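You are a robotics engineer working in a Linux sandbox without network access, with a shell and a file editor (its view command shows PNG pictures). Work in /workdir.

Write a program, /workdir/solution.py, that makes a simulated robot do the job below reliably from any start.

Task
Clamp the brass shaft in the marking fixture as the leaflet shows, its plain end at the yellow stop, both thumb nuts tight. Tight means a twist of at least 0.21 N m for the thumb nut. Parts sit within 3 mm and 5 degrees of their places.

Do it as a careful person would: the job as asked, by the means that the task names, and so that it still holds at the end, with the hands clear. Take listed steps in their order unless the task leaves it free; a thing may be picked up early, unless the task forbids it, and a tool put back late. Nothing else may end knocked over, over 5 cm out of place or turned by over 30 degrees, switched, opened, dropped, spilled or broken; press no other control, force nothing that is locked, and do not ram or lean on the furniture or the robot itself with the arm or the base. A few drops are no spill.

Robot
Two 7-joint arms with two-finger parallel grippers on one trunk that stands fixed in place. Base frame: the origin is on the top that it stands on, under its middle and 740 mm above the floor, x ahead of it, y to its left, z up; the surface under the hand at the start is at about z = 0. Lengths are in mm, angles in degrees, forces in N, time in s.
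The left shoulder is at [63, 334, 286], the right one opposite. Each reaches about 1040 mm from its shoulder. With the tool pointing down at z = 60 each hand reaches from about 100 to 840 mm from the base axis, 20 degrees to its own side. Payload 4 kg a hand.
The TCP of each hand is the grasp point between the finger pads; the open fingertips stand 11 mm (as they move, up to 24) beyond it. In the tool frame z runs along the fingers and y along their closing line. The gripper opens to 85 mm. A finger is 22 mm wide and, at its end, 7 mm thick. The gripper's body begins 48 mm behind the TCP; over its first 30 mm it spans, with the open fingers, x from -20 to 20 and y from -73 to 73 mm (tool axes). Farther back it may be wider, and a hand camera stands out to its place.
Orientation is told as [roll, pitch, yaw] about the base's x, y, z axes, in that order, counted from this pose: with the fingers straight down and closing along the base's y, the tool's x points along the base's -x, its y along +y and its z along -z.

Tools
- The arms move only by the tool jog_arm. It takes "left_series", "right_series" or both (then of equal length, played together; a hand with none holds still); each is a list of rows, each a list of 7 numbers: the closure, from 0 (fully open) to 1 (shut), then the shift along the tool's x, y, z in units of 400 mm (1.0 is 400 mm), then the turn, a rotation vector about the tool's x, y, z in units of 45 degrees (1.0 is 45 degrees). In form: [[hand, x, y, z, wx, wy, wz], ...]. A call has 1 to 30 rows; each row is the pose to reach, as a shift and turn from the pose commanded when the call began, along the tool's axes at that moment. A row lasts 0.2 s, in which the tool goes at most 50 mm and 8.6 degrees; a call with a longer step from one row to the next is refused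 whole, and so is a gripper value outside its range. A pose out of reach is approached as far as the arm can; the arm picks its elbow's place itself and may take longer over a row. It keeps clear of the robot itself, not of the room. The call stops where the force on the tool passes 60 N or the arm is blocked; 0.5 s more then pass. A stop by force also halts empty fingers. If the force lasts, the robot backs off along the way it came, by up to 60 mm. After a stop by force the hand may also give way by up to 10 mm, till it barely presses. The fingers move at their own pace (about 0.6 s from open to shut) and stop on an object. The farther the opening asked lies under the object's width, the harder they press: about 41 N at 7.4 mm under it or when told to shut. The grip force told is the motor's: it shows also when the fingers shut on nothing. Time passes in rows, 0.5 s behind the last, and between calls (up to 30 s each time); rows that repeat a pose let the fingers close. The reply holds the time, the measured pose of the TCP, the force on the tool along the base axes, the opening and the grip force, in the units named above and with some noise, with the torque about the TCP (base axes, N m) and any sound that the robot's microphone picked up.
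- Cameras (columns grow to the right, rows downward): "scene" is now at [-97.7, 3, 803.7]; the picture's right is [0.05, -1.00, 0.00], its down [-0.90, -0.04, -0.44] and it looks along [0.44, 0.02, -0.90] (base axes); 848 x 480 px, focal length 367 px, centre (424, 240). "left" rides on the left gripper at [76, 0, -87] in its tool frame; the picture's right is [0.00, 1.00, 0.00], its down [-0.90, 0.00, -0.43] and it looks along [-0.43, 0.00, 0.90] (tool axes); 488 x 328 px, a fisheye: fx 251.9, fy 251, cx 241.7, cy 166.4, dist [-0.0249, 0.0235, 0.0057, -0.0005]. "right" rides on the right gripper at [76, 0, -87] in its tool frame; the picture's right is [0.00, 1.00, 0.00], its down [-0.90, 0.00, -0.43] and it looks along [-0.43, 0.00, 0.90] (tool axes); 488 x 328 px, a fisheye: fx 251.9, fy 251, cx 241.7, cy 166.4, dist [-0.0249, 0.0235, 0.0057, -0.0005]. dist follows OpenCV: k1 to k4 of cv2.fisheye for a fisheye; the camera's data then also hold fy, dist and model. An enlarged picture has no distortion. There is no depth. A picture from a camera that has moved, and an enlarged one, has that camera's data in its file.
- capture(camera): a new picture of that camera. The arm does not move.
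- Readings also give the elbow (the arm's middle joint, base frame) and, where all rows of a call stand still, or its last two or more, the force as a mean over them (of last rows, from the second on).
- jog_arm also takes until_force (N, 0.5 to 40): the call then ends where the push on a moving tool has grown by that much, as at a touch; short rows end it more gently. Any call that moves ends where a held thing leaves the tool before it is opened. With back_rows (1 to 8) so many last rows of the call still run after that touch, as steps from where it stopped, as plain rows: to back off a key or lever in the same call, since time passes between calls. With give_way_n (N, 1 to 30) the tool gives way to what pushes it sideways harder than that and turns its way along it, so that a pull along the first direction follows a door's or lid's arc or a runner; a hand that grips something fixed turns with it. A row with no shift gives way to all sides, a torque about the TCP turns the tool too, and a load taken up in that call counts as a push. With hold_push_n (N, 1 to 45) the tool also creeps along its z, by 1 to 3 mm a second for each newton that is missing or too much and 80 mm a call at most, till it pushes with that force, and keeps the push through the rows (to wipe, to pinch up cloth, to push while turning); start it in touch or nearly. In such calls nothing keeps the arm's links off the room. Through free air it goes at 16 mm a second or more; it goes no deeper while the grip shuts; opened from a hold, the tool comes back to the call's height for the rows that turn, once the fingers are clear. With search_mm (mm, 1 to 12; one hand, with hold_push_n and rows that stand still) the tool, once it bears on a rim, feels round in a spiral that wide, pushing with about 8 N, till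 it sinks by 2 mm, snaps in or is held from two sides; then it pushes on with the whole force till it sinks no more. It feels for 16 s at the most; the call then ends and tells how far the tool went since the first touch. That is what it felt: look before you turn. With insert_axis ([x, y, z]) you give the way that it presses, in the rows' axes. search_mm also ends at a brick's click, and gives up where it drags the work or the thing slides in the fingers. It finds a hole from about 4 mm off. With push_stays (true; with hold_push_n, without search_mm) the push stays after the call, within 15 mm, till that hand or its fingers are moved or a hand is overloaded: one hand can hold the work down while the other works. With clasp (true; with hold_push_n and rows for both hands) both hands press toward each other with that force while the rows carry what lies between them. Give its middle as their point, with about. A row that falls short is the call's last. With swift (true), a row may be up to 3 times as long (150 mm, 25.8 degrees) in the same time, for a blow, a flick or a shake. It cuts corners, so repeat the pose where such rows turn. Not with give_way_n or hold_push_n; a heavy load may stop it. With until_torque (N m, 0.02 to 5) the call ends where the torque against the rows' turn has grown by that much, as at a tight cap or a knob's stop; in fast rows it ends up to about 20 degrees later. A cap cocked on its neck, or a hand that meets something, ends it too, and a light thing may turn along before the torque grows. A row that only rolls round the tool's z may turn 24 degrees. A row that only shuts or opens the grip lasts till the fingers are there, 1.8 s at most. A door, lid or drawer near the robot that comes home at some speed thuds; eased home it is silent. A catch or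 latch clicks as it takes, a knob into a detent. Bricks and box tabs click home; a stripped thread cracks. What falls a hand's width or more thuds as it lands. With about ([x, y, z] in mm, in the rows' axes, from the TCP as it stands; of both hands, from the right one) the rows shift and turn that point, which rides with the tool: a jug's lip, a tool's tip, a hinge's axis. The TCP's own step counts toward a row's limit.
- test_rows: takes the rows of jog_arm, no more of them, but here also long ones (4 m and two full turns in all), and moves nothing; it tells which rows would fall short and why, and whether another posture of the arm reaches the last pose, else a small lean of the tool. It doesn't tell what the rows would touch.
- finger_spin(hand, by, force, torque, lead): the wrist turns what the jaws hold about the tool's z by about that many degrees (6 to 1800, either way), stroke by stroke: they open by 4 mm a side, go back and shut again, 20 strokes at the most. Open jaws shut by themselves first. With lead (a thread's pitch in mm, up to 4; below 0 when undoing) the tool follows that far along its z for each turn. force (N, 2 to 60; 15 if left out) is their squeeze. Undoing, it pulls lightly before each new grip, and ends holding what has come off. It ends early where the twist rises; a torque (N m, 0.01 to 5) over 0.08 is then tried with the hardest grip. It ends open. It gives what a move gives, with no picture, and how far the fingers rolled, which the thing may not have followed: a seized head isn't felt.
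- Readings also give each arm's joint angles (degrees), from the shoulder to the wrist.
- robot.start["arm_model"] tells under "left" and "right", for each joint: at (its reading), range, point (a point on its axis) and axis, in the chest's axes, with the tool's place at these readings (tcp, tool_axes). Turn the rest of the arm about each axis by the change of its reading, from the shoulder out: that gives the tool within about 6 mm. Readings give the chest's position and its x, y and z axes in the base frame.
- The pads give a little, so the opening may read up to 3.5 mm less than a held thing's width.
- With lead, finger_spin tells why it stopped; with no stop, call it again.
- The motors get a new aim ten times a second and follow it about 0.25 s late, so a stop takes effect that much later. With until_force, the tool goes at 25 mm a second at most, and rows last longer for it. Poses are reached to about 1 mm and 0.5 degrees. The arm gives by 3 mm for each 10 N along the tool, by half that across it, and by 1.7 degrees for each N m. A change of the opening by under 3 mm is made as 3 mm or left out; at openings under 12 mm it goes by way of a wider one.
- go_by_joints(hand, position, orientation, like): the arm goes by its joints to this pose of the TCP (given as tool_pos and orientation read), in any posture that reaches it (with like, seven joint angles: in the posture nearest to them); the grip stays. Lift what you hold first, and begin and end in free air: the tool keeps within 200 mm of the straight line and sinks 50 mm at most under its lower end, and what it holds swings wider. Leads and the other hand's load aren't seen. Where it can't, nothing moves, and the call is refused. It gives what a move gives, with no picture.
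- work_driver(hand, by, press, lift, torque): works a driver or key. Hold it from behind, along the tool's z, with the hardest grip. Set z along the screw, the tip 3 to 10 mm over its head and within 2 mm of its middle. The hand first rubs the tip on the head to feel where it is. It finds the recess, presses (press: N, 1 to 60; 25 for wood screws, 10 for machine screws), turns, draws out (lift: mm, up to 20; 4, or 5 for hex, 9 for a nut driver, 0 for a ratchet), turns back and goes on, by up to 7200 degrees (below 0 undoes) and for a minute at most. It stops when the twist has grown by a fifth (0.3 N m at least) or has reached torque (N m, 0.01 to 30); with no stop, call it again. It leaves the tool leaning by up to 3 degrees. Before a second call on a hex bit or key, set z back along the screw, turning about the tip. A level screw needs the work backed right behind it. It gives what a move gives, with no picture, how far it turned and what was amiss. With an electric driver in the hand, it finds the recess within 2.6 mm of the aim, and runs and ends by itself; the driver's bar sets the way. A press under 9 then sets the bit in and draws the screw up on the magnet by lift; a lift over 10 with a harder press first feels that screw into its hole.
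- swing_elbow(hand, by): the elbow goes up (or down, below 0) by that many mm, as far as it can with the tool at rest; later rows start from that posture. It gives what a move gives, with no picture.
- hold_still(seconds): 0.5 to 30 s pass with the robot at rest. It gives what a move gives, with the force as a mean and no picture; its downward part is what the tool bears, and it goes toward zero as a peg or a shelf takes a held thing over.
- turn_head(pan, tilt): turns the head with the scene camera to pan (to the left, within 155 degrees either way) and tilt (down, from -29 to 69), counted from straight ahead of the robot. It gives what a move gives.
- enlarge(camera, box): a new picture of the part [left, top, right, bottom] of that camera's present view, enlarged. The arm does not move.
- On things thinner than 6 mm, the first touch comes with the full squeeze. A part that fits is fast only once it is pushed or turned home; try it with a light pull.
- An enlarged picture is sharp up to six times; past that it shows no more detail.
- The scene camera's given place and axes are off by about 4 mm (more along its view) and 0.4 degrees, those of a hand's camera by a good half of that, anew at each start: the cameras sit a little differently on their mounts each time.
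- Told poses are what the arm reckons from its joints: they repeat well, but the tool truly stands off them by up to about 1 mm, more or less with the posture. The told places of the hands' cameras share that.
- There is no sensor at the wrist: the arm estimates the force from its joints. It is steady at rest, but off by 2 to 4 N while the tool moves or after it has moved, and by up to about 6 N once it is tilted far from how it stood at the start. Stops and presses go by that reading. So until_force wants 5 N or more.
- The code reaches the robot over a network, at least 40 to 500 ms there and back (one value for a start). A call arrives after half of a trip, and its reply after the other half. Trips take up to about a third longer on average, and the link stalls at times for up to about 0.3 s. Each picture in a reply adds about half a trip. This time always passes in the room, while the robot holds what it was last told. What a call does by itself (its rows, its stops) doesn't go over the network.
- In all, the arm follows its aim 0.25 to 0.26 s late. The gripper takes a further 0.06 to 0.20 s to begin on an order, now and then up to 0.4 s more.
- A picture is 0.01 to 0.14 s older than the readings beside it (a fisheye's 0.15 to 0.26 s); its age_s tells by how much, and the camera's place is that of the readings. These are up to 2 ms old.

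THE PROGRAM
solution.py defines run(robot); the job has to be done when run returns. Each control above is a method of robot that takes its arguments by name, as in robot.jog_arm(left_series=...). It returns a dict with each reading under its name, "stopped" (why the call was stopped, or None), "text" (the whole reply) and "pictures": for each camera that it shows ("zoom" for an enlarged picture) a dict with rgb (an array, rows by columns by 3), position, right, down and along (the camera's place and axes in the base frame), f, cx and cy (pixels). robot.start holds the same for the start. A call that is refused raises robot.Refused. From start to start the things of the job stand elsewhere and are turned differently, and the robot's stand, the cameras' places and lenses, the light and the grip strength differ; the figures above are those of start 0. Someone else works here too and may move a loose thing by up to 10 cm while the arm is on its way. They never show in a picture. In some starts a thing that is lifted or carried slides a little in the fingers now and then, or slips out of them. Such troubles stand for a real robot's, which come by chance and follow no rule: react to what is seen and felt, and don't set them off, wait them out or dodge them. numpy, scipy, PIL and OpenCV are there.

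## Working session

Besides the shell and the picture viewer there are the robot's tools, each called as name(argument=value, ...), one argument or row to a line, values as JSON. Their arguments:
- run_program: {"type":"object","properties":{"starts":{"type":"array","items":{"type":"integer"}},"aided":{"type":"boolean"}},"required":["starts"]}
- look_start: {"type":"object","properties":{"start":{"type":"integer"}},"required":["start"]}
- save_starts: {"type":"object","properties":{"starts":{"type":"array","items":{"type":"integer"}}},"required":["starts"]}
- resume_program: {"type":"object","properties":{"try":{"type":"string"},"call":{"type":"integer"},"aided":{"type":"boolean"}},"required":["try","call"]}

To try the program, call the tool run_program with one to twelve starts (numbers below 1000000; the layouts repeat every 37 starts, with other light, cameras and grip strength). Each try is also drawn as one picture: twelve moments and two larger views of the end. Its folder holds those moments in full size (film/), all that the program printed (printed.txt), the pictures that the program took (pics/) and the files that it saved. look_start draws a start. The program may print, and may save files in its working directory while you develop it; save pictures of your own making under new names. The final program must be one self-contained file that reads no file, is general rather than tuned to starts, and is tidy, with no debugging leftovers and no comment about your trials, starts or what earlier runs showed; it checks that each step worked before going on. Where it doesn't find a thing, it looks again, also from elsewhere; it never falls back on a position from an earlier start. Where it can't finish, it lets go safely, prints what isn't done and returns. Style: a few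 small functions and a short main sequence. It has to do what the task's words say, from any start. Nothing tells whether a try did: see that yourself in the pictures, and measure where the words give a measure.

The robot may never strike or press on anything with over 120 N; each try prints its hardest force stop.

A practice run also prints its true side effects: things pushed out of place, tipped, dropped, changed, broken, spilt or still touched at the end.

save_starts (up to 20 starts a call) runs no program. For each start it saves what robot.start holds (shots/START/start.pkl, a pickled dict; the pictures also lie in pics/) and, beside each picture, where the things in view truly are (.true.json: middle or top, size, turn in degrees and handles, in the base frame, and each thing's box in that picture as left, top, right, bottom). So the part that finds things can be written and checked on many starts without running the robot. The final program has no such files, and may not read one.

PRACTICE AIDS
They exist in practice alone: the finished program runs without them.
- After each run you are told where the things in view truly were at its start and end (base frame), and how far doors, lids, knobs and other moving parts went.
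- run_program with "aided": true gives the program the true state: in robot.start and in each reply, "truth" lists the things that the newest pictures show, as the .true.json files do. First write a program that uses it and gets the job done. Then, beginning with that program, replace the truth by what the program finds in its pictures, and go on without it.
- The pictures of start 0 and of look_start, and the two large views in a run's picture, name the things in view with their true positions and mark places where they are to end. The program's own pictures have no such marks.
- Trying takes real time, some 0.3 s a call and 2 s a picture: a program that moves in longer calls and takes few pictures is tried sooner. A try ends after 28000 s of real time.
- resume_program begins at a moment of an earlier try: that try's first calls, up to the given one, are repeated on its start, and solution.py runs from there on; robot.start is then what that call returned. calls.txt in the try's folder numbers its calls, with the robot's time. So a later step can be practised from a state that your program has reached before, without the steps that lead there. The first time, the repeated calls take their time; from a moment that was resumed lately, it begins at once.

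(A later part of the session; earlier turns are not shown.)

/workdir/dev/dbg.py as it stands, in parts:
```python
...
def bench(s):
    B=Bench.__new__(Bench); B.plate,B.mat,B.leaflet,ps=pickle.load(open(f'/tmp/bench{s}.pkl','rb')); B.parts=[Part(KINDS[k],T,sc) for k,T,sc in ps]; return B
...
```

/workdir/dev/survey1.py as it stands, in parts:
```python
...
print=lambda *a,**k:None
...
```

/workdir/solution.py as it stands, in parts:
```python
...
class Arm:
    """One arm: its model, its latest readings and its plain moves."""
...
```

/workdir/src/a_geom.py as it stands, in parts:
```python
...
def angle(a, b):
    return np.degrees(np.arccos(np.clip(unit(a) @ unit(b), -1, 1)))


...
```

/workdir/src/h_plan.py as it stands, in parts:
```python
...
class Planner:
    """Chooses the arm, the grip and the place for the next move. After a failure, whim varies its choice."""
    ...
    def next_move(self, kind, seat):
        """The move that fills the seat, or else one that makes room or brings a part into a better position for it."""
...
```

```bash
cd /workdir && cat src/f_arm.py src/h_plan.py; cat dev/data.py dev/dbg.py dev/det2.py dev/lib.py dev/py dev/par.sh dev/build.sh dev/survey1.py dev/cal2.py
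```

```text
# ---------------------------------------------------------------- the arms

class Trouble(Exception):
    """A step did not go as planned."""


def stride(A, B):
    return max(dist(A[:3, 3], B[:3, 3]) / 44, np.linalg.norm(turn_of(inv(A) @ B)) / 7.5)


def line(A, B, step=44.0):
    """Poses from A (left out) straight to B, each a row's length at most from the one before."""
    turn, count = turn_of(inv(A) @ B), int(max(stride(A, B), dist(A[:3, 3], B[:3, 3]) / step)) + 1
    return [pose((B[:3, 3] - A[:3, 3]) * t) @ A @ pose(turn=turn * t) for t in np.arange(1, count + 1) / count]


class Linkage:
    """The model of one arm. Angles and poses may come in stacks."""

    def __init__(self, model, chest):
        self.zero, self.range = np.array(model["at"]), np.array(model["range"])
        self.points, self.axes = np.array(model["point"]) + chest, unit(np.array(model["axis"]))
        self.tool = frame(model["tcp"] + chest, *np.array(model["tool_axes"])[1:])
        self.foot = self.points[0] * [1, 1, 0]

    def chain(self, q):
        """The tool's pose and the joints' points and axes at these angles."""
        turns = Rotation.from_rotvec((self.axes * (q - self.zero)[..., None]).reshape(-1, 3), degrees=True)
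        T, points, axes = np.tile(np.eye(4), (*q.shape[:-1], 1, 1)), [], []
        for turn, point, axis in zip(np.moveaxis(turns.as_matrix().reshape(*q.shape, 3, 3), -3, 0), self.points, self.axes):
            points.append(T[..., :3, :3] @ point + T[..., :3, 3])
            axes.append(T[..., :3, :3] @ axis)
            T[..., :3, :3] = T[..., :3, :3] @ turn
            T[..., :3, 3] = points[-1] - T[..., :3, :3] @ point
        return T @ self.tool, np.stack(points, axis=-2), np.stack(axes, axis=-2)

    def toward(self, q, goal, lift=0.0):
        """One least step of the joints to the goal, raising the elbow a little if asked; and the miss before it."""
        T, points, axes = self.chain(q)
        Jt = np.concatenate([np.cross(axes, T[..., None, :3, 3] - points) / 300, axes], axis=-1)
        J = Jt.swapaxes(-1, -2)
        turn = Rotation.from_matrix(goal[..., :3, :3] @ T[..., :3, :3].swapaxes(-1, -2)).as_rotvec()
        miss = np.concatenate([(goal - T)[..., :3, 3] / 300, turn], axis=-1)[..., None]
        up = lift * np.cross(axes, points[..., 3:4, :] - points)[..., 2:] / 300 * (np.arange(7) < 3)[:, None]
        change = (up + Jt @ np.linalg.solve(J @ Jt + 1e-4 * np.eye(6), miss - J @ up))[..., 0]
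        return q + np.degrees(change) / np.maximum(1, np.abs(change).max(axis=-1, keepdims=True) / 0.7), dist(miss[..., 0], 0) * 300

    def spare(self, q):
        """How far the angles are from the nearest limit, in shares of the least that a planned pose must have."""
        room = np.minimum(q - self.range[:, 0], self.range[:, 1] - q) / [10, 10, 10, 2, 10, 6, 15]
        return np.minimum(room.min(axis=-1), (q[..., 3] - 8) / 28)

    def posture(self, T):
        """The angles, elbow up, at which the tool has this pose, and their spare (0 if it is out of reach)."""
        x, y, _ = np.moveaxis(T[..., :3, 3] - WRIST * T[..., :3, 2] - self.foot, -1, 0)
        bearing, heading = np.degrees(np.arctan2(y, x)), np.degrees(np.arctan2(T[..., 0, 1], -T[..., 1, 1]))
        q = np.tile([0, 25, 0, 95, 0, 60, 0.0], (*T.shape[:-2], 1))
        q[..., 0], q[..., 6] = bearing * self.axes[0, 2], ((heading - bearing + 180) % 360 - 180) * self.axes[6, 2]
        for lift in [0] * 3 + [0.5] * 4 + [0] * 2:
            q, miss = self.toward(q, T, lift)
        return q, self.spare(q) * (miss < 1.5)

    def track(self, q, path):
        """The postures in which the arm would follow the path, or None if it can't."""
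        postures = []
        for goal in path:
            for _ in range(3):
                q, miss = self.toward(q, goal)
            if miss > 3 or self.spare(q) < 0.25:
                return None
            postures.append(q)
        return postures

    def polar(self, T):
        """A tool pose as the wrist's radius and bearing from the stand, the TCP's height, a lean (two angles) and a roll."""
        x, y, _ = apply(T, -WRIST * Z) - self.foot
        bearing = np.degrees(np.arctan2(y, x))
        T = pose(turn=-bearing * Z) @ T
        lean = unit(np.cross(-Z, T[:3, 2])) * angle(-Z, T[:3, 2])
        across = pose(turn=-lean) @ T[:, 0]
        return np.array([np.hypot(x, y), bearing, T[2, 3], *lean[:2], np.degrees(np.arctan2(across[1], across[0]))])

    def from_polar(self, c):
        T = pose(self.foot, c[1] * Z) @ pose(c[0] * X, [c[3], c[4], 0]) @ pose(turn=c[5] * Z) @ pose(-WRIST * Z, 180 * X)
        return raised(T, c[2] - T[2, 3])

    def arc(self, a, b):
        """Poses from one polar pose (left out) round the stand to another."""
        rough = [self.from_polar(c) for c in np.linspace(a, b, 7)]
        count = int(6.2 * max(map(stride, rough, rough[1:]))) + 1
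        return [self.from_polar(c) for c in np.linspace(a, b, count + 1)[1:]]

    def limbs(self, q):
        """Balls that fill the upper arm, the forearm and the hand."""
        T, p, _ = self.chain(q)
        return beads([(p[1], p[3], 52), (p[3], p[5], 48), (p[5], apply(T, [0, 0, -110]), 44), (apply(T, [70, 0, -120]), T[:3, 3], 40)])


class Arm(Linkage):
    """One arm with its latest readings and its plain moves."""

    def __init__(self, robot, side):
        super().__init__(robot.start["arm_model"][side], np.array(robot.start["chest position"]))
        self.robot, self.side, self.opening, self.mount = robot, side, 85, np.eye(4)
        self.parking = self.from_polar([250, 66 * np.sign(self.foot[1]), 330, 0, 0, 0])
        self.parked = self.limbs(self.posture(self.parking)[0])
        self.note(robot.start)

    def note(self, reply, aim=None):
        self.T = pose(reply[self.side + "_tool_pos"])
        self.T[:3, :3] = Rotation.from_euler("xyz", reply[self.side + "_orientation"], degrees=True).as_matrix() * [-1, 1, -1]
        self.aim = aim if aim is not None and not reply["stopped"] and stride(aim, self.T) < 0.1 else self.T
        self.q, self.width = np.array(reply[self.side + "_joint angles"]), reply[self.side + "_grip_width"]
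        self.force = np.array(reply[self.side + "_ft_force"])
        return reply

    def in_the_way(self):
        """The arm's shapes with their poses, as they hide things from a camera."""
        p, opening = self.chain(self.q)[1], round(self.width)
        limbs = Shape(100).rod(p[1], p[3], 62).rod(p[3], p[5], 55)
        return [(STAND, pose(self.foot)), (limbs, np.eye(4)), (palm(opening), self.T), (fingers(opening), self.T)]

    def jog(self, path, **options):
        """Follows the poses, one a row; gives why it was stopped, or None."""
        for part in (path[i:i + 30] for i in range(0, len(path), 30)):
            shifts = [inv(self.aim) @ T for T in part]
            rows = [[1 - self.opening / 85, *(D[:3, 3] / 400).tolist(), *(turn_of(D) / 45).tolist()] for D in shifts]
            reply = self.note(self.robot.jog_arm(**{self.side + "_series": rows}, **options), part[-1])
            if reply["stopped"]:
                return reply["stopped"]
        return None

    def go(self, path):
        stopped = self.jog(path)
        if stopped or stride(self.T, path[-1]) > 0.3:
            raise Trouble(f"the {self.side} arm did not arrive ({stopped})")

    def settle(self, goal):
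        """Goes straight to the goal and takes out what error is left."""
        self.go(line(self.aim, goal))
        for _ in range(3):
            if dist(goal[:2, 3], self.T[:2, 3]) > 0.25:
                self.go([pose(0.7 * (goal - self.T)[:3, 3]) @ self.aim])

    def feel(self, shift, force=8, step=5.0):
        """Moves by the shift or until it touches something; gives the way that is left."""
        goal = self.T[:3, 3] + shift
        self.jog(line(self.aim, pose(shift) @ self.aim, step), until_force=force)
        return (goal - self.T[:3, 3]) @ unit(shift)

    def set_opening(self, opening):
        self.opening = opening
        self.jog([self.aim])

    def rest(self):
        self.note(self.robot.hold_still(seconds=0.5), self.aim)

    def raise_elbow(self):
        best, spare = self.posture(self.T)
        if not spare or self.chain(best)[1][3, 2] - self.chain(self.q)[1][3, 2] > 8:
            self.note(self.robot.swing_elbow(hand=self.side, by=400), self.aim)


# ---------------------------------------------------------------- planning a move

Grip = collections.namedtuple("Grip", "width T shifts costs")       # hand poses of one attitude, in the part's frame
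Move = collections.namedtuple("Move", "cost arm part width start grasp goal seat")
TOO_HARD = 11.0     # a cost


@functools.cache
def grips(kind):
    """All ways to take a part of this kind; they cost less the more the pads cover and the nearer to its middle."""
    found = []
    for axis, width, low, high in kind.faces:
        patch = np.array(list(itertools.product(*(steps(a, b, dist(low, high) / 16) for a, b in zip(low, high)))))
        centre, fine = patch.mean(axis=0), dist(low, high) / 10
        for side, a in itertools.product((1, -1) if kind.alike else (1,), np.arange(0, 360, 7.5)):
            T = frame(centre, side * axis, apply(pose(turn=axis * a), X if axis is Z else -Z))
            x, _, z = apply(inv(T), patch).T
            across = np.arange(0, x.max() + 8, 1 if kind is VEE and axis is X else 3)
            dx, dz = (g.reshape(-1, 1) for g in np.meshgrid(np.r_[across, -across[1:]], np.arange(z.min() + 2, z.max() + 9, min(fine, 3))))
            inset = np.minimum(11 - np.abs(x - dx), np.minimum(dz - z, z - dz + 37.5))
            cover = np.clip(inset / 5, 0, 1)
            good = inset.max(axis=1) > 2.5
            off = dist(cover[good] @ patch / cover[good].sum(axis=1, keepdims=True), centre)
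            shifts = dx[good] * T[:3, 0] + (dz[good] - fingertip(width)) * T[:3, 2]
            found.append(Grip(width, T, shifts, off / 20 + np.abs(dx[good, 0]) / 30 - 0.8 * np.log(cover[good].sum(axis=1) / min(len(patch), 120))))
    return found


def square(kind):
    """The grips that have the hand's axis on the part's own, so that a roll of the wrist spins it."""
    grip = next(grip for grip in grips(kind) if grip.T[2, 2] < -0.999)
    centred = dist(grip.shifts[:, :2], 0) < 0.1
    return [grip._replace(shifts=grip.shifts[centred], costs=grip.costs[centred])]


class Planner:
    """Chooses the arm, the grip and the place for the next move. After a failure, whim varies its choice."""

    def __init__(self, bench, arms):
        self.bench, self.arms, self.whim = bench, arms, np.zeros((3, 3))

    def room(self, but=()):
        return Room([(TABLE, np.eye(4))] + [(STAND, pose(arm.foot)) for arm in self.arms] + self.bench.things(but))

    def ease(self, arm, tools):
        """For each tool pose, a cost that grows as it leans or nears the arm's limits, and the arm's angles there."""
        lean, cant = np.degrees(np.arccos(np.clip(-tools[..., 2, 2], -1, 1))), np.degrees(np.arcsin(np.clip(np.abs(tools[..., 2, 1]), 0, 1)))
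        cost, q, fair = np.full(lean.shape, np.inf), np.zeros((*lean.shape, 7)), (lean < 63) & (cant < 31)
        if fair.any():
            q[fair], spare = arm.posture(tools[fair])
            whim = 1 + np.sin(np.sum(tools[fair][:, :3, :3] * self.whim, axis=(1, 2)))
            cost[fair] = np.where(spare > 1, 0.8 / np.clip(spare, 1, 4) + (q[fair][:, 6] / 220) ** 2 + whim * self.whim.any(), np.inf)
        return cost + (lean / 42) ** 2 + (cant / 12) ** 2, q

    def limbs_clear(self, arm, q, room):
        balls = arm.limbs(q)
        other = next(other for other in self.arms if other is not arm)
        return gap_between(balls, other.parked) > 15 and room.gaps(balls[7:15, None, :3], balls[7:15, 3] + 10)[0] > 0

    def holds(self, arm, room, grip, poses, ease, q, limit):
        """For each of the grip's shifts, the least cost of holding the part at one of the poses, and that pose's number."""
        table = np.full((len(poses), len(grip.shifts)), np.inf)
        for i in np.argsort(ease)[:24]:
            if ease[i] < limit and self.limbs_clear(arm, q[i], room):
                pieces, pads = hand(grip.width, grip.width + 6)
                gaps = room.gaps(apply(poses[i] @ grip.T, pieces), pads, grip.shifts @ poses[i, :3, :3].T)
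                table[i] = ease[i] + np.where(gaps > 0.6, 2 / np.maximum(gaps, 0.6), np.inf)
        return table.min(axis=0), table.argmin(axis=0)

    def best(self, part, goals, extra, choice, arms, room, starts):
        """The cheapest move of the part from one of the starts (none if it is in the hand) to one of the goals, or None."""
        options, attitudes = [], np.array([grip.T for grip in choice])[:, None]
        for arm in arms:
            take, at_start = self.ease(arm, starts @ attitudes)
            usable = np.flatnonzero(np.isfinite(take.min(axis=1)) if len(starts) else [True])
            put, at_goal = self.ease(arm, goals @ attitudes[usable])
            for i, ease, q in zip(usable, put + extra, at_goal):
                ends = [(goals, ease, q), (starts, take[i], at_start[i])][:1 + bool(len(starts))]
                options.append((choice[i].costs.min() + sum(end[1].min() for end in ends), arm, choice[i], ends))
        move, limit = None, TOO_HARD + np.min(extra)
        for bound, arm, grip, ends in sorted(options, key=lambda option: option[0]):
            if bound < limit:
                costs, which = zip(*(self.holds(arm, room, grip, *end, end[1].min() + limit - bound) for end in ends))
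                total = grip.costs + sum(costs)
                if total.min() < limit:
                    k, limit = total.argmin(), total.min()
                    move = Move(limit, arm, part, grip.width, ends[-1][0][which[-1][k]], pose(grip.shifts[k]) @ grip.T, goals[which[0][k]], None)
        return move

    def to_seat(self, part, seat, but=(), held=None):
        """The best move of the part to the seat; held is the move by which it came into the hand, if it is there."""
        kind, goal = part.kind, self.bench.plate @ seat
        if any(part.under(other, T) for other in self.bench.parts if other is not part and other not in but
               for T in [goal] + [part.T] * (held is None) if other.seat is None or T is not goal):
            return None
        move = self.best(part, kind.twins(goal), 0, *self.ways(part, held, square if kind is NUT else grips, but))
        return move and move._replace(seat=seat)

    def aside(self, part, held=None):
        """The best move of the part to a free spot on the mat, as nearly upright as can be."""
        kind = part.kind
        if held is None and any(part.under(other) for other in self.bench.parts if other is not part):
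            return None
        rests = [(T, 0.06 * abs(angle(rest[:3, 2], Z) - angle(kind.seats[0][:3, 2], Z))) for rest in kind.rests
                 if round(rest[2, 2], 3) in (-1, 0, 1) for T in kind.twins(rest)[::12]]
        options = [(pose(spot, Z * a) @ T, cost + far) for spot, far in self.spots(part) for T, cost in rests for a in range(0, 360, 30)]
        return self.best(part, *map(np.array, zip(*options)), *self.ways(part, held, grips)) if options else None

    def ways(self, part, held, choose, but=()):
        room = self.room([part, *but])
        if held is None:
            return choose(part.kind), self.arms, room, part.kind.twins(part.T)
        return [Grip(held.width, held.grasp, np.zeros((1, 3)), np.zeros(1))], [held.arm], room, np.zeros((0, 4, 4))

    def spots(self, part):
        """A few free places on the mat, with their costs, from which an arm can well take the part to the plate."""
        grid = np.array(list(itertools.product(range(100, 560, 20), range(-600, 600, 20), [0])))
        middle, room = self.bench.plate[:3, 3], Room(self.bench.things([part]))
        handy = np.any([(np.abs(dist(grid, arm.foot) - 465) < 175) & (abs(dist(middle, arm.foot) - 490) < 190) for arm in self.arms], axis=0)
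        grid = grid[handy & on_mat(self.bench.mat, grid, 60)]
        wide, narrow = (room.gaps(np.zeros((1, 1, 3)), part.kind.shape.size + margin, grid) > 0 for margin in (70, 30))
        costs = np.where(wide, 0, np.where(narrow, 0.7, np.inf)) + (dist(grid, middle) + dist(grid, part.T[:3, 3])) / 1000
        found = []
        while len(found) < 4 and np.isfinite(costs).any():
            found.append((grid[costs.argmin()], costs.min()))
            costs[dist(grid, found[-1][0]) < 130] = np.inf
        return found

    def next_move(self, kind, seat):
        """The move that fills the seat, or else one that makes room or brings a part into a better position for it."""
        loose = [part for part in self.bench.parts if part.seat is None]
        parts, target = [part for part in loose if part.kind is kind], (self.bench.plate @ seat)[:3, 3]
        moves = [self.to_seat(part, seat) for part in parts]
        for part in parts * (not any(moves)):
            def away(other):
                return min(dist(other.T[:3, 3], place) for place in (target, part.T[:3, 3])) - other.kind.shape.size
            near = sorted((other for other in self.bench.parts if other is not part and other in loose and away(other) < 90), key=away)
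            blocker = next((other for i, other in enumerate(near) if self.to_seat(part, seat, near[:i + 1])), None)
            moves.append(blocker and self.aside(blocker) or self.aside(part) or next(filter(None, map(self.aside, near)), None))
        if not any(moves):
            raise Trouble(f"no way was found to bring the {kind.name} to its place")
        return min(filter(None, moves), key=lambda move: move.cost)


from lib import *
from truth import things as truth
from montage import montage
RUNS={int(d.split('start')[1]):d for d in glob.glob('/workdir/runs/01[012]_*')}
def log(s): return pickle.load(open(RUNS[s]+'/log.pkl','rb'))
LOW,HIGH=np.array([-110,-740]),np.array([620,700])
def scene(s): return from_above([v[3] for v in log(s)['views'][:6]],LOW,HIGH)
def bgr(v): return np.ascontiguousarray((v.rgb[:,:,::-1]*255).astype(np.uint8))
def arms_at(L,i):
    class R: start=L['start']
    arms=Arm(R,'left'),Arm(R,'right')
    for a,q,T in zip(arms,*L['views'][i][1:3]): a.q,a.T=q,T
    return arms
def true_plate(T): return pose([round((T[0,3]-5)/50)*50+5,round((T[1,3]-45)/50)*50+45,18])
NAME={'end stop':'end stop','vee block':'vee block','heel post':'heel post','shaft':'turned brass shaft','strap':'clamp strap','washer':'thick washer','thumb nut':'thumb nut'}
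def grounder(P):
    def ground(p):
        x,y,_=apply(inv(P),p)
        return 18 if abs(x)<62 and abs(y)<100 else 16 if abs(x-3)<65 and abs(y-245)<88 else 6 if abs(x+10)<65 and abs(y+260)<107 else 0
    return ground
from det2 import *
def bench(s):
    B=Bench.__new__(Bench); B.plate,B.mat,B.leaflet,ps=pickle.load(open(f'/tmp/bench{s}.pkl','rb')); B.parts=[Part(KINDS[k],T,sc) for k,T,sc in ps]; return B
def view(s,i,B):
    L=log(s)
    if i: v=hand_view(L,i)
    else:
        v=scene(s); v.things=[t for a in arms_at(L,0) for t in a.in_the_way()]
        S=Shape(); S.edges=np.vstack([PLATE.edges[::2],TRAYS.edges]); S.corners=PLATE.corners+TRAYS.corners; S.solids=PLATE.solids+TRAYS.solids
        P=fit([v],S,B.plate,[10,10,8,.4,.4,1],(8,6,4,3,2,1,1)); v.T=B.plate@inv(P)@v.T
    B.spot(v,[]); return v
def show(s,i,k,at,r=25):
    B=bench(s); v=view(s,i,B); at=np.array([*at,12.]); f=search(v,k,B.ground,lambda p:dist(p[:,:2],at[:2])<r)
    sc,T=max(f,key=lambda f:f[0]) if f else (0,None)
    u=v.project(at).round().astype(int)*3; h=int(3*(k.shape.size+22)/v.grain(at)); im=draw(v,[(k.shape,T)] if f else [],3)
    c=cv2.resize(im[max(0,u[1]-h):u[1]+h,max(0,u[0]-h):u[0]+h],(380,380))
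    t=f'{s}/{i} {k.name[-5:]} {sc:.2f}'+(f' e{agreement(v,k.shape,T)[0]:.2f} %.2f %.2f %.2f T{angle(T[:3,2],Z):.0f}'%tuple(v.filling(k.shape,T,k.colour)) if f else '')
    cv2.putText(c,t,(3,15),0,.5,(0,255,255),1); return c
from data import *
def report(B,s):
    tr=truth(s); out=[]
    for k in KINDS:
        left=[t for t in tr if t['name']==NAME[k.name]]; o=[]
        for p in B.parts:
            if p.kind is not k: continue
            c=apply(p.T,k.shape.middle); t=min(left,key=lambda t:dist(t['centre'],c)); d=dist(t['centre'],c); tilt=angle(p.T[:3,2],Z)
            if d<18:
                left.remove(t); bad=k is not SHAFT and abs(tilt-t['tilt'])>12
                if bad or d>6 or p.score<SURE: o.append(f"{p.score:.2f}"+(f"[{d:.0f}mm]" if d>6 else '')+(f"[T{tilt:.0f}/{t['tilt']}]" if bad else ''))
            else: o.append(f"FALSE{p.score:.2f}{c.round()[:2].astype(int)}")
        o+=[f"MISS{np.int32(t['centre'][:2])}" for t in left]
        if o: out.append(k.name.split()[-1]+' '+' '.join(o))
    return '; '.join(out)
def hand_view(L,i):
    v=View(L['views'][i][3]); arms=arms_at(L,i); v.things=[]
    for a in arms:
        th=a.in_the_way(); v.things+=th if a.side!=L['views'][i][0] else th[:2]+[(sh,v.told@inv(CAMERA)) for sh,_ in th[2:]]
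    return v
def survey(s):
    L=log(s); v=scene(s); arms=arms_at(L,0)
    v.things=[(TRUNK,np.eye(4))]+[t for a in arms for t in a.in_the_way()]
    B=Bench(v); TP=true_plate(B.plate)
    S=Shape(); S.edges=np.vstack([PLATE.edges[::2],TRAYS.edges]); S.corners=PLATE.corners+TRAYS.corners; S.solids=PLATE.solids+TRAYS.solids
    P=fit([v],S,B.plate,[10,10,8,.4,.4,1],(4,3,2,1,1)); v.T=TP@inv(P)@v.T; B.leaflet=find_leaflet(v,TP,B.mat); B.plate=TP
    B.spot(v,KINDS); n=0
    for i in (6,7): B.spot(hand_view(L,i),KINDS)
    for i in (10,8):
        if B.lacking(): B.spot(hand_view(L,i),B.lacking()); n+=1
    v.things=[]
    cv2.imwrite(f'/tmp/det{s}.png',draw(v,B.things()[1:]))
    return B,n
if __name__=='__main__':
  for s in map(int,sys.argv[1:]):
    t0=time.time(); B,n=survey(s); print(s,f'{time.time()-t0:.0f}s +{n}',report(B,s),flush=True)
    pickle.dump((B.plate,B.mat,B.leaflet,[(KINDS.index(p.kind),p.T,p.score) for p in B.parts]),open(f'/tmp/bench{s}.pkl','wb'))
import glob,json,pickle,sys,time
exec(''.join(open(f).read() for f in sorted(glob.glob('/workdir/src/[a-y]_*.py'))))
np.set_printoptions(suppress=True,linewidth=200)
def draw(view,items,scale=1):
    im=cv2.resize((view.rgb[:,:,::-1]*255).astype(np.uint8),None,fx=scale,fy=scale,interpolation=cv2.INTER_CUBIC)
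    for sh,T in items:
        _,u,_,w=view.expect(sh,T)
        for p,ww in zip(u,w): cv2.circle(im,tuple(np.round(((p+.5)*scale-.5)*8).astype(int)),6,(255,0,255) if ww==w.max() else (255,255,0),-1,cv2.LINE_AA,3)
    return im
def load(f):
    d=json.load(open(f+'.json')); d['rgb']=cv2.imread(f+'.png')[:,:,::-1]; return d
#!/bin/bash
# runs a script (or stdin) with dev on the path
export OMP_NUM_THREADS=1 OPENBLAS_NUM_THREADS=1
PYTHONPATH=$PYTHONPATH:/workdir/dev exec python3 "$@"
#!/bin/bash
# par.sh script args... : splits the args over two processes
cd /workdir/dev; s=$1; shift; a=(); b=(); i=0
for x in "$@"; do if ((i++ % 2)); then b+=($x); else a+=($x); fi; done
./py $s "${a[@]}" > /tmp/o1 2>&1 & ./py $s "${b[@]}" > /tmp/o2 2>&1; wait; cat /tmp/o1 /tmp/o2
#!/bin/bash
cd /workdir; cat src/[a-y]_*.py $1 > solution.py; python3 -m py_compile solution.py && wc -l solution.py
import pickle
np.set_printoptions(suppress=True,linewidth=200,precision=1)
print=lambda *a,**k:None
def run(robot):
    arms=Arm(robot,'left'),Arm(robot,'right'); log={'start':{k:v for k,v in robot.start.items() if k!='pictures'},'views':[]}
    def go(a,c):
        path=a.arc(a.polar(a.aim),np.array(c,float)); qs=a.track(a.q,path); st=a.jog(path)
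        print(a.side,len(path),'sim',None if qs is None else qs[-1].round(0),'real',a.q,st,end=' ')
        a.raise_elbow(); print('up',a.q,a.posture(a.T))
    def shot(cam,box):
        p=robot.enlarge(camera=cam,box=[int(round(b)) for b in box])['pictures']['zoom']
        log['views'].append((cam,[a.q for a in arms],[a.T for a in arms],p))
    for a in arms:
        a.jog(line(a.T,raised(a.T,max(0,330-a.T[2,3])))); print(a.q,end=' '); a.raise_elbow(); print(a.q,a.posture(a.T))
    for a in sorted(arms,key=lambda a:-abs(a.T[1,3])):
        s=np.sign(a.foot[1])
        go(a,[250,66*s,330,0,0,0])
    robot.turn_head(pan=0,tilt=69)
    p=robot.capture(camera='scene')['pictures']['scene']; v=View(p)
    u=v.project(np.array([[x,y,0] for x in(-110,620) for y in(-740,700)],float)); lo=np.maximum(u.min(0),0); hi=np.minimum(u.max(0),[848,480])
    print(lo,hi,p['f'])
    size=np.array([848,480])*((hi-lo+[16,8])/[3*848,2*480]).max()
    for y in np.linspace(lo[1],hi[1]-size[1],2):
        for x in np.linspace(lo[0],hi[0]-size[0],3): shot('scene',[x,y,x+size[0],y+size[1]])
    for a in arms: shot(a.side,[119,0,369,250])
    for a in arms:
        s=np.sign(a.foot[1])
        go(a,[330,-20*s,330,0,0,0]); shot(a.side,[119,0,369,250]); shot(a.side,[169,40,319,190])
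        go(a,[250,66*s,330,0,0,0])
    pickle.dump(log,open('log.pkl','wb'))
from lib import *
import pickle
from montage import montage
from scipy.optimize import minimize
l1=pickle.load(open('/workdir/runs/007_start3/log.pkl','rb')); l2=pickle.load(open('/workdir/runs/008_start3/log.pkl','rb'))
views=[View(l[6]) for l in l1+l2 if l[0]=='plate']
def plate(r=4.2):
    s=Shape(1.5)
    for i in range(4):
        for j in range(7):
            if not(i==2 and j in(1,5)): s.hole([25*i-37.5,25*j-75,0],Z,r)
    return s
P=plate()
x=np.array([253.6,44.35,18,0,-.6,2.9,.7,0,-.18,.1])
for reach in (6,4,4,2,2):
    T=pose(x[:3],[0,0,x[3]])
    for v in views: v.T=v.told@pose(x[4:7],x[7:])
    M=[v.match(P,T,reach) for v in views]
    def res(x):
        T=pose(x[:3],[0,0,x[3]]); m=pose(x[4:7],x[7:])
        return np.concatenate([np.sum((v.project(apply(T,p),v.told@m)-u)*n,1)*e for v,(p,u,n,w,e) in zip(views,M)])
    r=least_squares(res,x,loss='cauchy',f_scale=reach/2); x=r.x
print(x.round(2),np.median(abs(r.fun)))
TP=pose(x[:3],[0,0,x[3]]); m=pose(x[4:7],x[7:])
for v in views:
    v.T=v.told@m
    p,u,n,w,e=v.match(P,TP,3)
    r=least_squares(lambda d:np.sum((v.project(apply(pose(d[:3])@TP@pose(turn=d[3:]),p))-u)*n,1)*e,np.zeros(6),loss='cauchy',f_scale=.3)
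    print(r.x.round(2),end=' ')
pickle.dump((TP,m),open('/tmp/cal3.pkl','wb'))
```

View /workdir/start0/pics/000_scene.png

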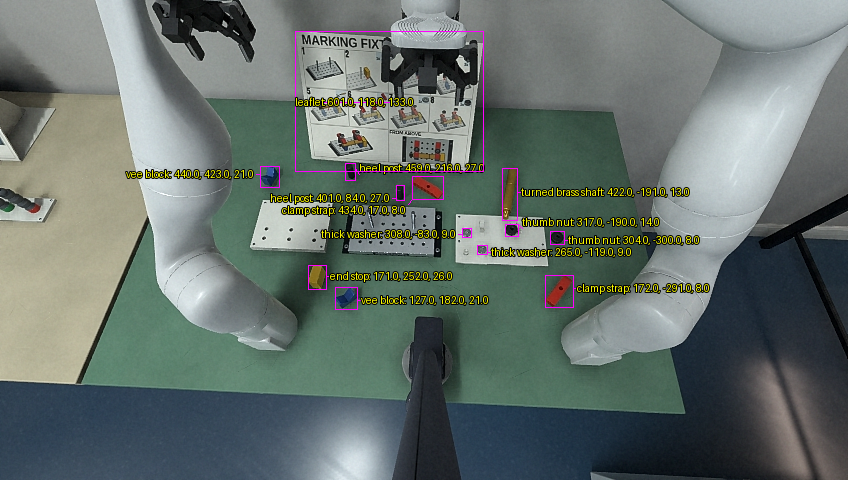

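```bash
cd /workdir && ls runs | head -40; ls runs/001_start0/pics runs/002*/pics 2>/dev/null | head -40; cat dev/truth.py dev/lst.py dev/montage.py; cat shots/0/pics/000_scene.true.json | head -c 1500
```

```text
003_start3
004_start3
005_start3
006_start3
007_start3
008_start3
009_start27
010_start25
010_start35
011_start0
011_start1
011_start11
011_start13
011_start14
011_start15
011_start16
011_start2
011_start4
011_start5
011_start7
011_start9
012_start20
012_start21
012_start23
012_start24
012_start26
012_start27
012_start29
012_start30
012_start33
012_start34
import json
def things(s):
    th={}
    for c in ('scene','left','right'):
        for t in json.load(open(f'/workdir/shots/{s%37}/pics/000_{c}.true.json'))['things']:
            th[(t['name'],tuple(t['centre']))]=t
    return [th[k] for k in sorted(th)]
import json,sys,pickle
for s in range(37):
    things={}
    for c in ('scene','left','right'):
        for t in json.load(open(f'shots/{s}/pics/000_{c}.true.json'))['things']:
            things[(t['name'],tuple(t['centre']))]=t
    out=[]
    for k,t in sorted(things.items()):
        n=t['name'].split()[-1]
        c=t['centre']
        out.append(f"{n}({c[0]:.0f},{c[1]:.0f},{c[2]:.0f} y{t['yaw']:.0f}"+(f" T{t['tilt']}" if t['tilt']>0 else '')+")")
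    print(s,len(things),' '.join(out))
import sys,cv2,numpy as np
def montage(files,out,cols=2,scale=1.0,crop=None):
    ims=[]
    for f in files:
        im=cv2.imread(f) if isinstance(f,str) else f
        if crop: im=im[crop[1]:crop[3],crop[0]:crop[2]]
        im=cv2.resize(im,None,fx=scale,fy=scale,interpolation=cv2.INTER_CUBIC if scale>1 else cv2.INTER_AREA)
        if isinstance(f,str): cv2.putText(im,f[-34:],(2,12),0,0.4,(0,255,255),1)
        ims.append(im)
    h=max(i.shape[0] for i in ims); w=max(i.shape[1] for i in ims)
    rows=(len(ims)+cols-1)//cols
    M=np.zeros((rows*h,cols*w,3),np.uint8)
    for k,i in enumerate(ims): M[k//cols*h:k//cols*h+i.shape[0],k%cols*w:k%cols*w+i.shape[1]]=i
    cv2.imwrite(out,M)
if __name__=='__main__':
    montage(sys.argv[4:],sys.argv[1],int(sys.argv[2]),float(sys.argv[3]))
{"time_s": 0.0, "things": [{"name": "end stop", "centre": [171.0, 252.0, 26.0], "size": [20.0, 40.0, 51.0], "yaw": -96.0, "tilt": 0, "foot_top_z": [0.0, 51.0], "box": [308, 265, 326, 289]}, {"name": "turned brass shaft", "centre": [422.0, -191.0, 13.0], "size": [148.0, 24.0, 24.0], "yaw": -11.0, "tilt": 1, "foot_top_z": [0.0, 26.0], "box": [502, 168, 517, 220]}, {"name": "vee block", "centre": [440.0, 423.0, 21.0], "size": [20.0, 40.0, 41.0], "yaw": -107.0, "tilt": 0, "foot_top_z": [0.0, 41.0], "box": [260, 166, 279, 187]}, {"name": "heel post", "centre": [401.0, 84.0, 27.0], "size": [18.0, 18.0, 54.0], "yaw": 159.0, "tilt": 0, "foot_top_z": [0.0, 54.0], "box": [396, 185, 404, 200]}, {"name": "clamp strap", "centre": [172.0, -291.0, 8.0], "size": [22.0, 81.0, 15.0], "yaw": 52.0, "tilt": 0, "foot_top_z": [0.0, 15.0], "box": [545, 275, 573, 307]}, {"name": "thick washer", "centre": [308.0, -83.0, 9.0], "size": [22.0, 22.0, 5.0], "yaw": -80.0, "tilt": 0, "foot_top_z":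 [6.0, 11.0], "box": [462, 228, 471, 237]}, {"name": "vee block", "centre": [127.0, 182.0, 21.0], "size": [20.0, 40.0, 41.0], "yaw": -139.0, "tilt": 0, "foot_top_z": [0.0, 41.0], "box": [335, 287, 357, 309]}, {"name": "heel post", "centre": [459.0, 216.0, 27.0], "size": [18.0, 18.0, 54.0], "yaw": 153.0, "tilt": 0, "foot_top_z": [0.0, 54.0], "box": [345, 163, 355, 180]}, {"name": "clamp strap", "centre": [434.0, 17.0, 8.0], "size": [22.0, 81.0, 15.0], "yaw": -33.0, "tilt": 0, "foot_top_z": [0.0, 15.0], "box": [412, 1
```

```bash
cd /workdir/dev && cat > plan1.py <<'E'
from dbg import *
def arms_for(s):
    L=log(s)
    class R: start=L['start']
    return Arm(R,'left'),Arm(R,'right')
def sim(s,verbose=True):
    B=bench(s); arms=arms_for(s); P=Planner(B,arms); out=[]
    for kind in KINDS:
        for seat in kind.seats:
            for n in range(5):
                t0=time.time()
                try: m=P.next_move(kind,seat)
                except Trouble as e: out.append(f'!!{kind.name}'); break
                lean=[angle((T@m.grasp)[:3,2],-Z) for T in (m.start,m.goal)]
                out.append(f"{m.part.kind.name.split()[-1]}{'' if m.seat is not None else '>aside'}:{m.arm.side[0]}{m.width} c{m.cost:.1f} L{lean[0]:.0f}/{lean[1]:.0f} {time.time()-t0:.1f}s")
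                m.part.T,m.part.seat=m.goal,m.seat
                if m.seat is not None: break
            else: out.append('!!LOOP')
    return out
if __name__=='__main__':
    for s in map(int,sys.argv[1:]): print(s,' | '.join(sim(s)),flush=True)
E
./py plan1.py 0
```

```text
0 stop:r40 c1.4 L8/8 0.2s | block:r40 c6.8 L14/15 1.2s | block:l20 c2.0 L2/0 0.1s | post:l18 c1.1 L6/8 0.6s | post:l18 c1.1 L1/0 0.2s | shaft:l24 c1.1 L0/0 0.1s | strap:r22 c2.5 L1/0 0.2s | strap:l22 c3.2 L3/0 0.1s | washer:r22 c2.2 L1/0 1.6s | washer:r22 c2.3 L0/0 0.7s | nut:r28 c1.1 L0/0 0.1s | nut:l28 c1.2 L2/0 0.0s
```

```bash
cd /workdir/dev && time ./par.sh plan1.py 1 2 4 5 7 9 11 13 14 15 16 20 21 23 24 25 26 27 29 30 33 34 35
```

```text
1 stop:l40 c1.8 L7/8 0.2s | block:r40 c7.0 L14/15 1.1s | block:l20 c2.4 L1/0 0.2s | post:r18 c1.0 L1/0 0.5s | post:r18 c1.1 L1/0 0.3s | shaft:r24 c1.1 L8/8 0.1s | strap:r22 c2.9 L8/8 0.1s | strap>aside:r22 c6.9 L53/53 0.2s | strap:l22 c2.4 L0/0 0.0s | washer:r22 c3.7 L6/8 0.9s | washer:r22 c3.9 L8/8 0.5s | nut>aside:r28 c2.3 L23/23 0.7s | nut:l28 c1.2 L0/0 0.1s | nut>aside:r28 c2.7 L2/30 0.4s | nut:l28 c1.1 L0/0 0.0s
4 stop:l40 c1.7 L7/8 0.1s | block:l40 c6.7 L16/15 0.7s | block:r20 c2.2 L1/0 0.2s | post:r18 c1.0 L7/8 0.5s | post:l18 c1.2 L7/8 0.2s | shaft:l24 c2.4 L23/23 0.0s | strap:r22 c2.4 L8/8 0.1s | strap:r22 c2.6 L1/0 0.1s | washer:l22 c2.9 L1/0 0.9s | washer:r22 c4.3 L29/30 0.5s | nut>aside:r28 c2.4 L23/23 0.6s | nut:l28 c1.1 L0/0 0.1s | nut>aside:r28 c2.9 L31/30 0.3s | nut:l28 c1.0 L0/0 0.0s
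7 stop:l40 c1.9 L7/8 0.1s | block:l40 c6.8 L16/15 1.1s | block:r20 c2.0 L1/0 0.2s | post:r18 c1.1 L7/8 0.4s | post:r18 c1.1 L1/0 0.2s | shaft:r24 c1.5 L4/0 0.1s | strap:r22 c2.2 L0/0 0.0s | strap:r22 c2.9 L7/8 0.0s | washer:r22 c3.2 L28/0 0.9s | washer:r22 c5.5 L30/30 0.7s | nut:r28 c1.1 L0/0 0.1s | nut:r28 c1.3 L1/0 0.0s
11 stop:r40 c1.4 L8/8 0.1s | block:l40 c6.9 L18/15 0.9s | block:r20 c2.4 L1/0 0.2s | post:l18 c1.2 L2/0 0.8s | post:r18 c7.1 L39/53 0.4s | shaft:l24 c1.7 L2/0 0.1s | strap:l22 c2.4 L1/0 0.1s | strap:r22 c2.9 L8/8 0.0s | washer:l22 c2.3 L0/0 1.4s | washer:l22 c3.0 L28/0 0.6s | nut:l28 c1.0 L1/0 0.1s | nut:l28 c1.3 L1/0 0.0s
14 stop:l40 c2.1 L8/8 0.1s | block:l40 c6.9 L15/15 0.9s | block:l20 c2.1 L9/8 0.2s | post:r18 c1.0 L1/0 0.5s | post:r18 c1.1 L7/8 0.3s | shaft:r24 c7.3 L27/23 0.1s | strap:r22 c2.1 L0/0 0.0s | strap:l22 c6.1 L37/38 0.0s | washer:r22 c3.0 L21/0 0.8s | washer:r22 c5.5 L30/30 0.6s | nut:r28 c0.8 L1/0 0.1s | nut>aside:r28 c2.0 L16/15 0.3s | nut:l28 c1.1 L0/0 0.0s
16 stop:r20 c6.6 L38/38 0.2s | block:r40 c6.8 L13/15 0.9s | block:l20 c2.1 L0/0 0.2s | post:l18 c1.1 L7/8 0.5s | post>aside:l18 c7.5 L1/0 1.0s | post:l18 c5.7 L53/38 0.1s | shaft:l24 c0.9 L1/0 0.0s | strap:r22 c3.3 L8/0 0.1s | strap:l22 c5.3 L1/0 0.1s | washer:l22 c2.4 L2/0 1.0s | washer:l22 c2.9 L1/0 0.4s | nut:l28 c1.0 L2/0 0.1s | nut>aside:r28 c3.0 L31/30 0.3s | nut:r28 c0.9 L0/0 0.0s
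21 stop:l40 c1.5 L7/8 0.1s | block:l40 c6.9 L13/15 0.8s | block:r20 c2.2 L1/0 0.2s | post:r18 c1.2 L7/8 0.6s | post>aside:r18 c8.4 L1/0 0.9s | post:r18 c5.0 L45/45 0.2s | shaft:r24 c1.5 L1/0 0.0s | strap:r22 c2.2 L0/0 0.1s | !!strap | washer:l22 c2.8 L0/0 0.9s | washer:l22 c2.7 L2/23 0.3s | nut:r28 c0.9 L2/0 0.0s | !!thumb nut
24 stop>aside:l40 c8.3 L2/0 0.9s | stop:r40 c6.6 L30/60 0.1s | block:l40 c6.7 L16/15 0.9s | block:r20 c2.0 L1/0 0.2s | post:r18 c1.1 L7/8 0.5s | post:l18 c1.1 L6/8 0.2s | shaft:l24 c1.9 L1/0 0.1s | strap:r22 c3.2 L0/0 0.0s | strap:r22 c4.0 L8/0 0.0s | washer:l22 c3.6 L7/8 1.0s | washer:l22 c4.9 L30/30 0.5s | nut>aside:r28 c2.9 L31/30 0.6s | nut:l28 c1.1 L0/0 0.0s | nut>aside:r28 c7.4 L24/23 0.3s | nut>aside:l28 c6.3 L0/0 0.5s | nut>aside:l28 c6.2 L0/0 0.3s | nut>aside:l28 c6.2 L0/0 0.3s | nut>aside:l28 c6.2 L0/0 0.3s | !!LOOP
26 stop:l40 c1.5 L7/8 0.0s | block:l40 c6.7 L16/15 0.9s | block:r20 c2.0 L1/0 0.2s | post:r18 c1.1 L7/8 0.5s | post:r18 c1.4 L7/8 0.3s | shaft:l24 c2.4 L23/23 0.0s | strap:r22 c3.2 L0/0 0.1s | strap:r22 c3.3 L8/8 0.0s | washer:l22 c3.2 L6/8 0.7s | washer:r22 c3.0 L27/0 0.3s | nut>aside:r28 c2.8 L10/30 0.5s | nut:l28 c1.1 L0/0 0.0s | nut>aside:r28 c2.9 L30/30 0.3s | nut:l28 c1.0 L0/0 0.0s
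29 stop:l40 c1.8 L7/8 0.1s | block:r40 c6.8 L14/15 0.9s | block:l20 c2.1 L8/8 0.2s | post:r18 c1.0 L7/8 0.4s | post:r18 c1.2 L1/0 0.3s | shaft:r24 c1.1 L8/8 0.0s | strap:r22 c2.4 L2/0 0.0s | strap:r22 c3.2 L5/0 0.0s | washer:r22 c2.7 L1/0 0.7s | washer:r22 c3.2 L8/8 0.5s | nut>aside:r28 c2.1 L16/15 0.5s | nut:l28 c1.2 L0/0 0.0s | nut>aside:r28 c2.1 L16/15 0.2s | nut:l28 c1.1 L0/0 0.0s
33 stop>aside:r40 c8.4 L1/0 0.9s | stop:r40 c5.0 L38/53 0.1s | block:r40 c7.6 L15/15 0.8s | block:l20 c3.0 L13/8 0.1s | post:r18 c1.6 L1/0 0.4s | post:r18 c2.1 L7/8 0.2s | shaft:r24 c1.1 L8/8 0.0s | strap:r22 c2.7 L0/0 0.1s | strap:l22 c3.3 L5/0 0.1s | washer:l22 c2.1 L1/0 1.3s | washer:l22 c2.2 L1/0 0.6s | nut:l28 c0.9 L1/0 0.1s | nut:l28 c0.9 L1/0 0.0s
35 stop:r40 c1.8 L8/8 0.1s | block:r40 c6.9 L16/15 0.6s | block:l20 c5.1 L45/45 0.2s | post:r18 c1.4 L7/8 0.6s | post:r18 c3.3 L22/23 0.4s | shaft:l24 c0.9 L6/8 0.0s | strap:r22 c2.3 L1/0 0.1s | strap:r22 c2.7 L8/8 0.0s | washer:l22 c2.3 L2/0 1.1s | washer:l22 c4.3 L25/0 0.5s | nut:l28 c1.0 L1/0 0.1s | nut>aside:l28 c3.6 L29/30 0.5s | nut:r28 c1.0 L0/0 0.1s
2 stop:r40 c1.5 L7/8 0.2s | block:r40 c6.9 L14/15 1.1s | block:l20 c2.1 L2/0 0.2s | post:l18 c1.1 L6/8 0.6s | post:l18 c1.1 L7/8 0.3s | shaft:l24 c0.9 L2/0 0.1s | strap:r22 c2.5 L0/0 0.2s | strap:r22 c3.4 L14/15 0.1s | washer:l22 c2.7 L2/0 1.3s | washer:l22 c2.8 L25/0 0.6s | nut:l28 c0.9 L1/0 0.1s | nut>aside:l28 c2.7 L23/23 0.5s | nut:r28 c1.0 L0/0 0.0s
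5 stop:l40 c1.8 L7/8 0.1s | block:r40 c6.7 L14/15 1.1s | block:r20 c2.1 L8/8 0.3s | post:l18 c1.1 L6/8 0.4s | post:l18 c6.2 L53/38 0.3s | shaft:l24 c1.2 L9/8 0.0s | strap:r22 c2.6 L1/0 0.1s | strap:r22 c5.2 L23/23 0.0s | washer:l22 c2.4 L1/0 1.0s | washer:l22 c2.8 L1/0 0.5s | nut>aside:r28 c2.6 L22/23 0.8s | nut:l28 c1.0 L0/0 0.1s | nut>aside:l28 c2.9 L23/23 0.4s | nut:l28 c1.0 L0/0 0.0s
9 stop:l40 c2.2 L7/8 0.2s | block:r40 c6.8 L14/15 0.8s | block:r20 c2.0 L1/0 0.2s | post:r18 c1.1 L1/0 0.5s | post:r18 c1.3 L0/0 0.4s | shaft:r24 c1.1 L8/8 0.0s | strap:l22 c4.0 L22/23 0.1s | strap:r22 c3.0 L1/0 0.0s | washer:r22 c3.0 L27/0 0.9s | washer:r22 c6.0 L9/8 0.7s | nut:r28 c1.0 L1/0 0.0s | nut>aside:r28 c7.0 L14/15 0.3s | nut>aside:l28 c6.3 L0/0 0.4s | nut>aside:l28 c6.3 L0/0 0.3s | nut>aside:l28 c6.3 L0/0 0.3s | nut>aside:l28 c6.3 L0/0 0.3s | !!LOOP
13 stop:l40 c2.3 L7/8 0.2s | block:l40 c6.8 L16/15 1.0s | block:l20 c2.6 L15/15 0.3s | post:r18 c1.1 L1/0 0.6s | post:r18 c1.5 L7/8 0.4s | shaft:r24 c4.1 L15/21 0.1s | strap:r22 c2.9 L6/0 0.0s | strap:r22 c3.9 L4/0 0.0s | washer:r22 c2.9 L1/0 1.0s | nut>aside:r28 c2.2 L22/23 2.4s | !!washer | nut:l28 c1.2 L0/0 0.0s | nut>aside:r28 c7.3 L17/15 0.2s | nut>aside:l28 c6.3 L0/0 0.4s | nut>aside:l28 c6.3 L0/0 0.3s | nut>aside:l28 c6.3 L0/0 0.3s | nut>aside:l28 c6.3 L0/0 0.3s | !!LOOP
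15 stop:l40 c1.6 L14/15 0.1s | block:l40 c7.1 L13/15 0.8s | block:r20 c2.5 L6/8 0.2s | post:l18 c1.1 L8/8 0.5s | post:l18 c1.1 L1/0 0.3s | shaft:l24 c0.9 L1/0 0.0s | strap:r22 c2.4 L0/0 0.1s | strap:r22 c2.7 L1/0 0.1s | washer:l22 c2.3 L1/0 1.3s | washer:l22 c2.7 L1/0 0.6s | nut:l28 c1.0 L1/0 0.1s | nut>aside:l28 c2.5 L15/15 0.4s | nut:r28 c1.0 L0/0 0.0s
20 stop>aside:r40 c8.5 L2/0 0.8s | stop>aside:r40 c8.1 L0/0 0.7s | stop>aside:r40 c8.1 L0/0 0.7s | stop>aside:r40 c8.1 L0/0 0.7s | stop>aside:r40 c8.1 L0/0 0.7s | !!LOOP | block:r20 c2.1 L9/8 0.3s | block:l20 c2.7 L22/23 0.1s | post:r18 c1.2 L7/8 0.4s | post:r18 c1.2 L8/8 0.2s | shaft:r24 c1.1 L1/0 0.1s | strap:r22 c2.3 L0/0 0.1s | strap:r22 c3.1 L5/0 0.1s | washer:l22 c2.6 L1/0 1.2s | washer:l22 c3.2 L2/0 0.6s | nut:l28 c1.3 L1/0 0.1s | nut:l28 c1.4 L0/0 0.0s
23 stop>aside:l40 c8.4 L3/0 1.3s | stop:r40 c6.0 L53/38 0.1s | block:l40 c7.0 L16/15 0.9s | block:l20 c2.1 L8/8 0.2s | post:r18 c1.2 L15/15 0.5s | post:r18 c1.7 L8/8 0.4s | shaft:r24 c1.5 L7/8 0.0s | strap:r22 c2.4 L1/0 0.1s | strap:r22 c2.9 L0/0 0.0s | washer:r22 c2.3 L1/0 0.8s | washer:r22 c2.9 L1/0 0.5s | nut>aside:r28 c2.1 L16/15 1.1s | nut:l28 c1.2 L0/0 0.0s | nut>aside:r28 c8.7 L0/0 0.9s | nut>aside:l28 c4.5 L30/60 0.4s | nut:r28 c1.0 L0/0 0.1s
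25 stop>aside:l40 c7.0 L31/60 0.9s | post>aside:l18 c2.0 L8/8 0.4s | stop:l40 c1.8 L8/8 0.1s | block:r40 c6.9 L14/15 0.5s | block:r20 c2.1 L3/0 0.1s | post:r18 c1.1 L1/0 0.4s | post:l18 c1.5 L8/8 0.2s | shaft:r24 c1.1 L9/8 0.0s | strap:r22 c3.7 L5/0 0.1s | strap:r22 c4.8 L31/30 0.0s | washer:r22 c3.1 L7/8 0.8s | washer:r22 c3.4 L6/8 0.5s | nut:r28 c0.9 L0/0 0.0s | nut>aside:r28 c2.6 L30/30 0.3s | nut:l28 c1.1 L0/0 0.0s
27 stop>aside:r40 c9.5 L1/0 0.5s | stop:r40 c5.0 L30/60 0.0s | block:r40 c7.3 L17/15 0.8s | block:l20 c3.1 L9/8 0.1s | post:l18 c1.0 L7/8 0.4s | post:l18 c2.3 L30/30 0.2s | shaft:r24 c1.0 L1/0 0.0s | strap:l22 c2.4 L1/0 0.1s | strap:l22 c2.7 L1/0 0.1s | washer:l22 c2.3 L1/0 1.4s | washer:l22 c2.4 L0/0 0.6s | nut:l28 c0.9 L1/0 0.0s | nut>aside:r28 c4.8 L53/38 0.3s | nut:l28 c1.0 L0/0 0.1s
30 stop:l40 c1.3 L7/8 0.1s | block:r40 c8.8 L37/38 0.7s | block:r20 c4.7 L30/30 0.3s | post:r18 c1.2 L1/0 0.6s | post:r18 c6.4 L51/38 0.2s | shaft:l24 c1.0 L1/0 0.0s | strap:r22 c2.7 L1/0 0.1s | strap:l22 c4.5 L9/8 0.0s | washer:l22 c2.3 L1/0 1.3s | washer:l22 c2.4 L1/0 0.5s | nut:r28 c1.0 L3/0 0.1s | nut:l28 c1.2 L0/0 0.0s
34 stop:l40 c1.4 L8/8 0.1s | block:r40 c7.1 L14/15 0.9s | block:r20 c2.4 L6/8 0.4s | post:r18 c1.2 L7/8 0.6s | post:r18 c2.0 L22/23 0.3s | shaft:l24 c1.1 L9/8 0.0s | strap:r22 c2.2 L0/0 0.1s | strap:l22 c2.8 L2/0 0.0s | washer:l22 c2.5 L1/0 0.9s | washer:l22 c4.0 L3/30 0.4s | nut>aside:l28 c2.0 L8/8 0.7s | nut:l28 c1.0 L0/0 0.0s | nut>aside:r28 c6.1 L50/38 0.3s | nut:r28 c0.9 L0/0 0.0s
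real	1m1.968s
user	1m56.131s
sys	0m0.386s
```

```bash
cd /workdir && ls runs/003_start3 runs/003_start3/pics runs/004_start3/pics | head -60
```

```text
runs/003_start3:
pics

runs/003_start3/pics:
000_left.json
000_left.png
000_right.json
000_right.png
000_scene.json
000_scene.png

runs/004_start3/pics:
000_left.json
000_left.png
000_right.json
000_right.png
000_scene.json
000_scene.png
001_zoom.json
001_zoom.png
002_zoom.json
002_zoom.png
003_zoom.json
003_zoom.png
004_zoom.json
004_zoom.png
005_zoom.json
005_zoom.png
006_zoom.json
006_zoom.png
007_zoom.json
007_zoom.png
008_zoom.json
008_zoom.png
010_zoom.json
010_zoom.png
011_zoom.json
011_zoom.png
013_zoom.json
013_zoom.png
```

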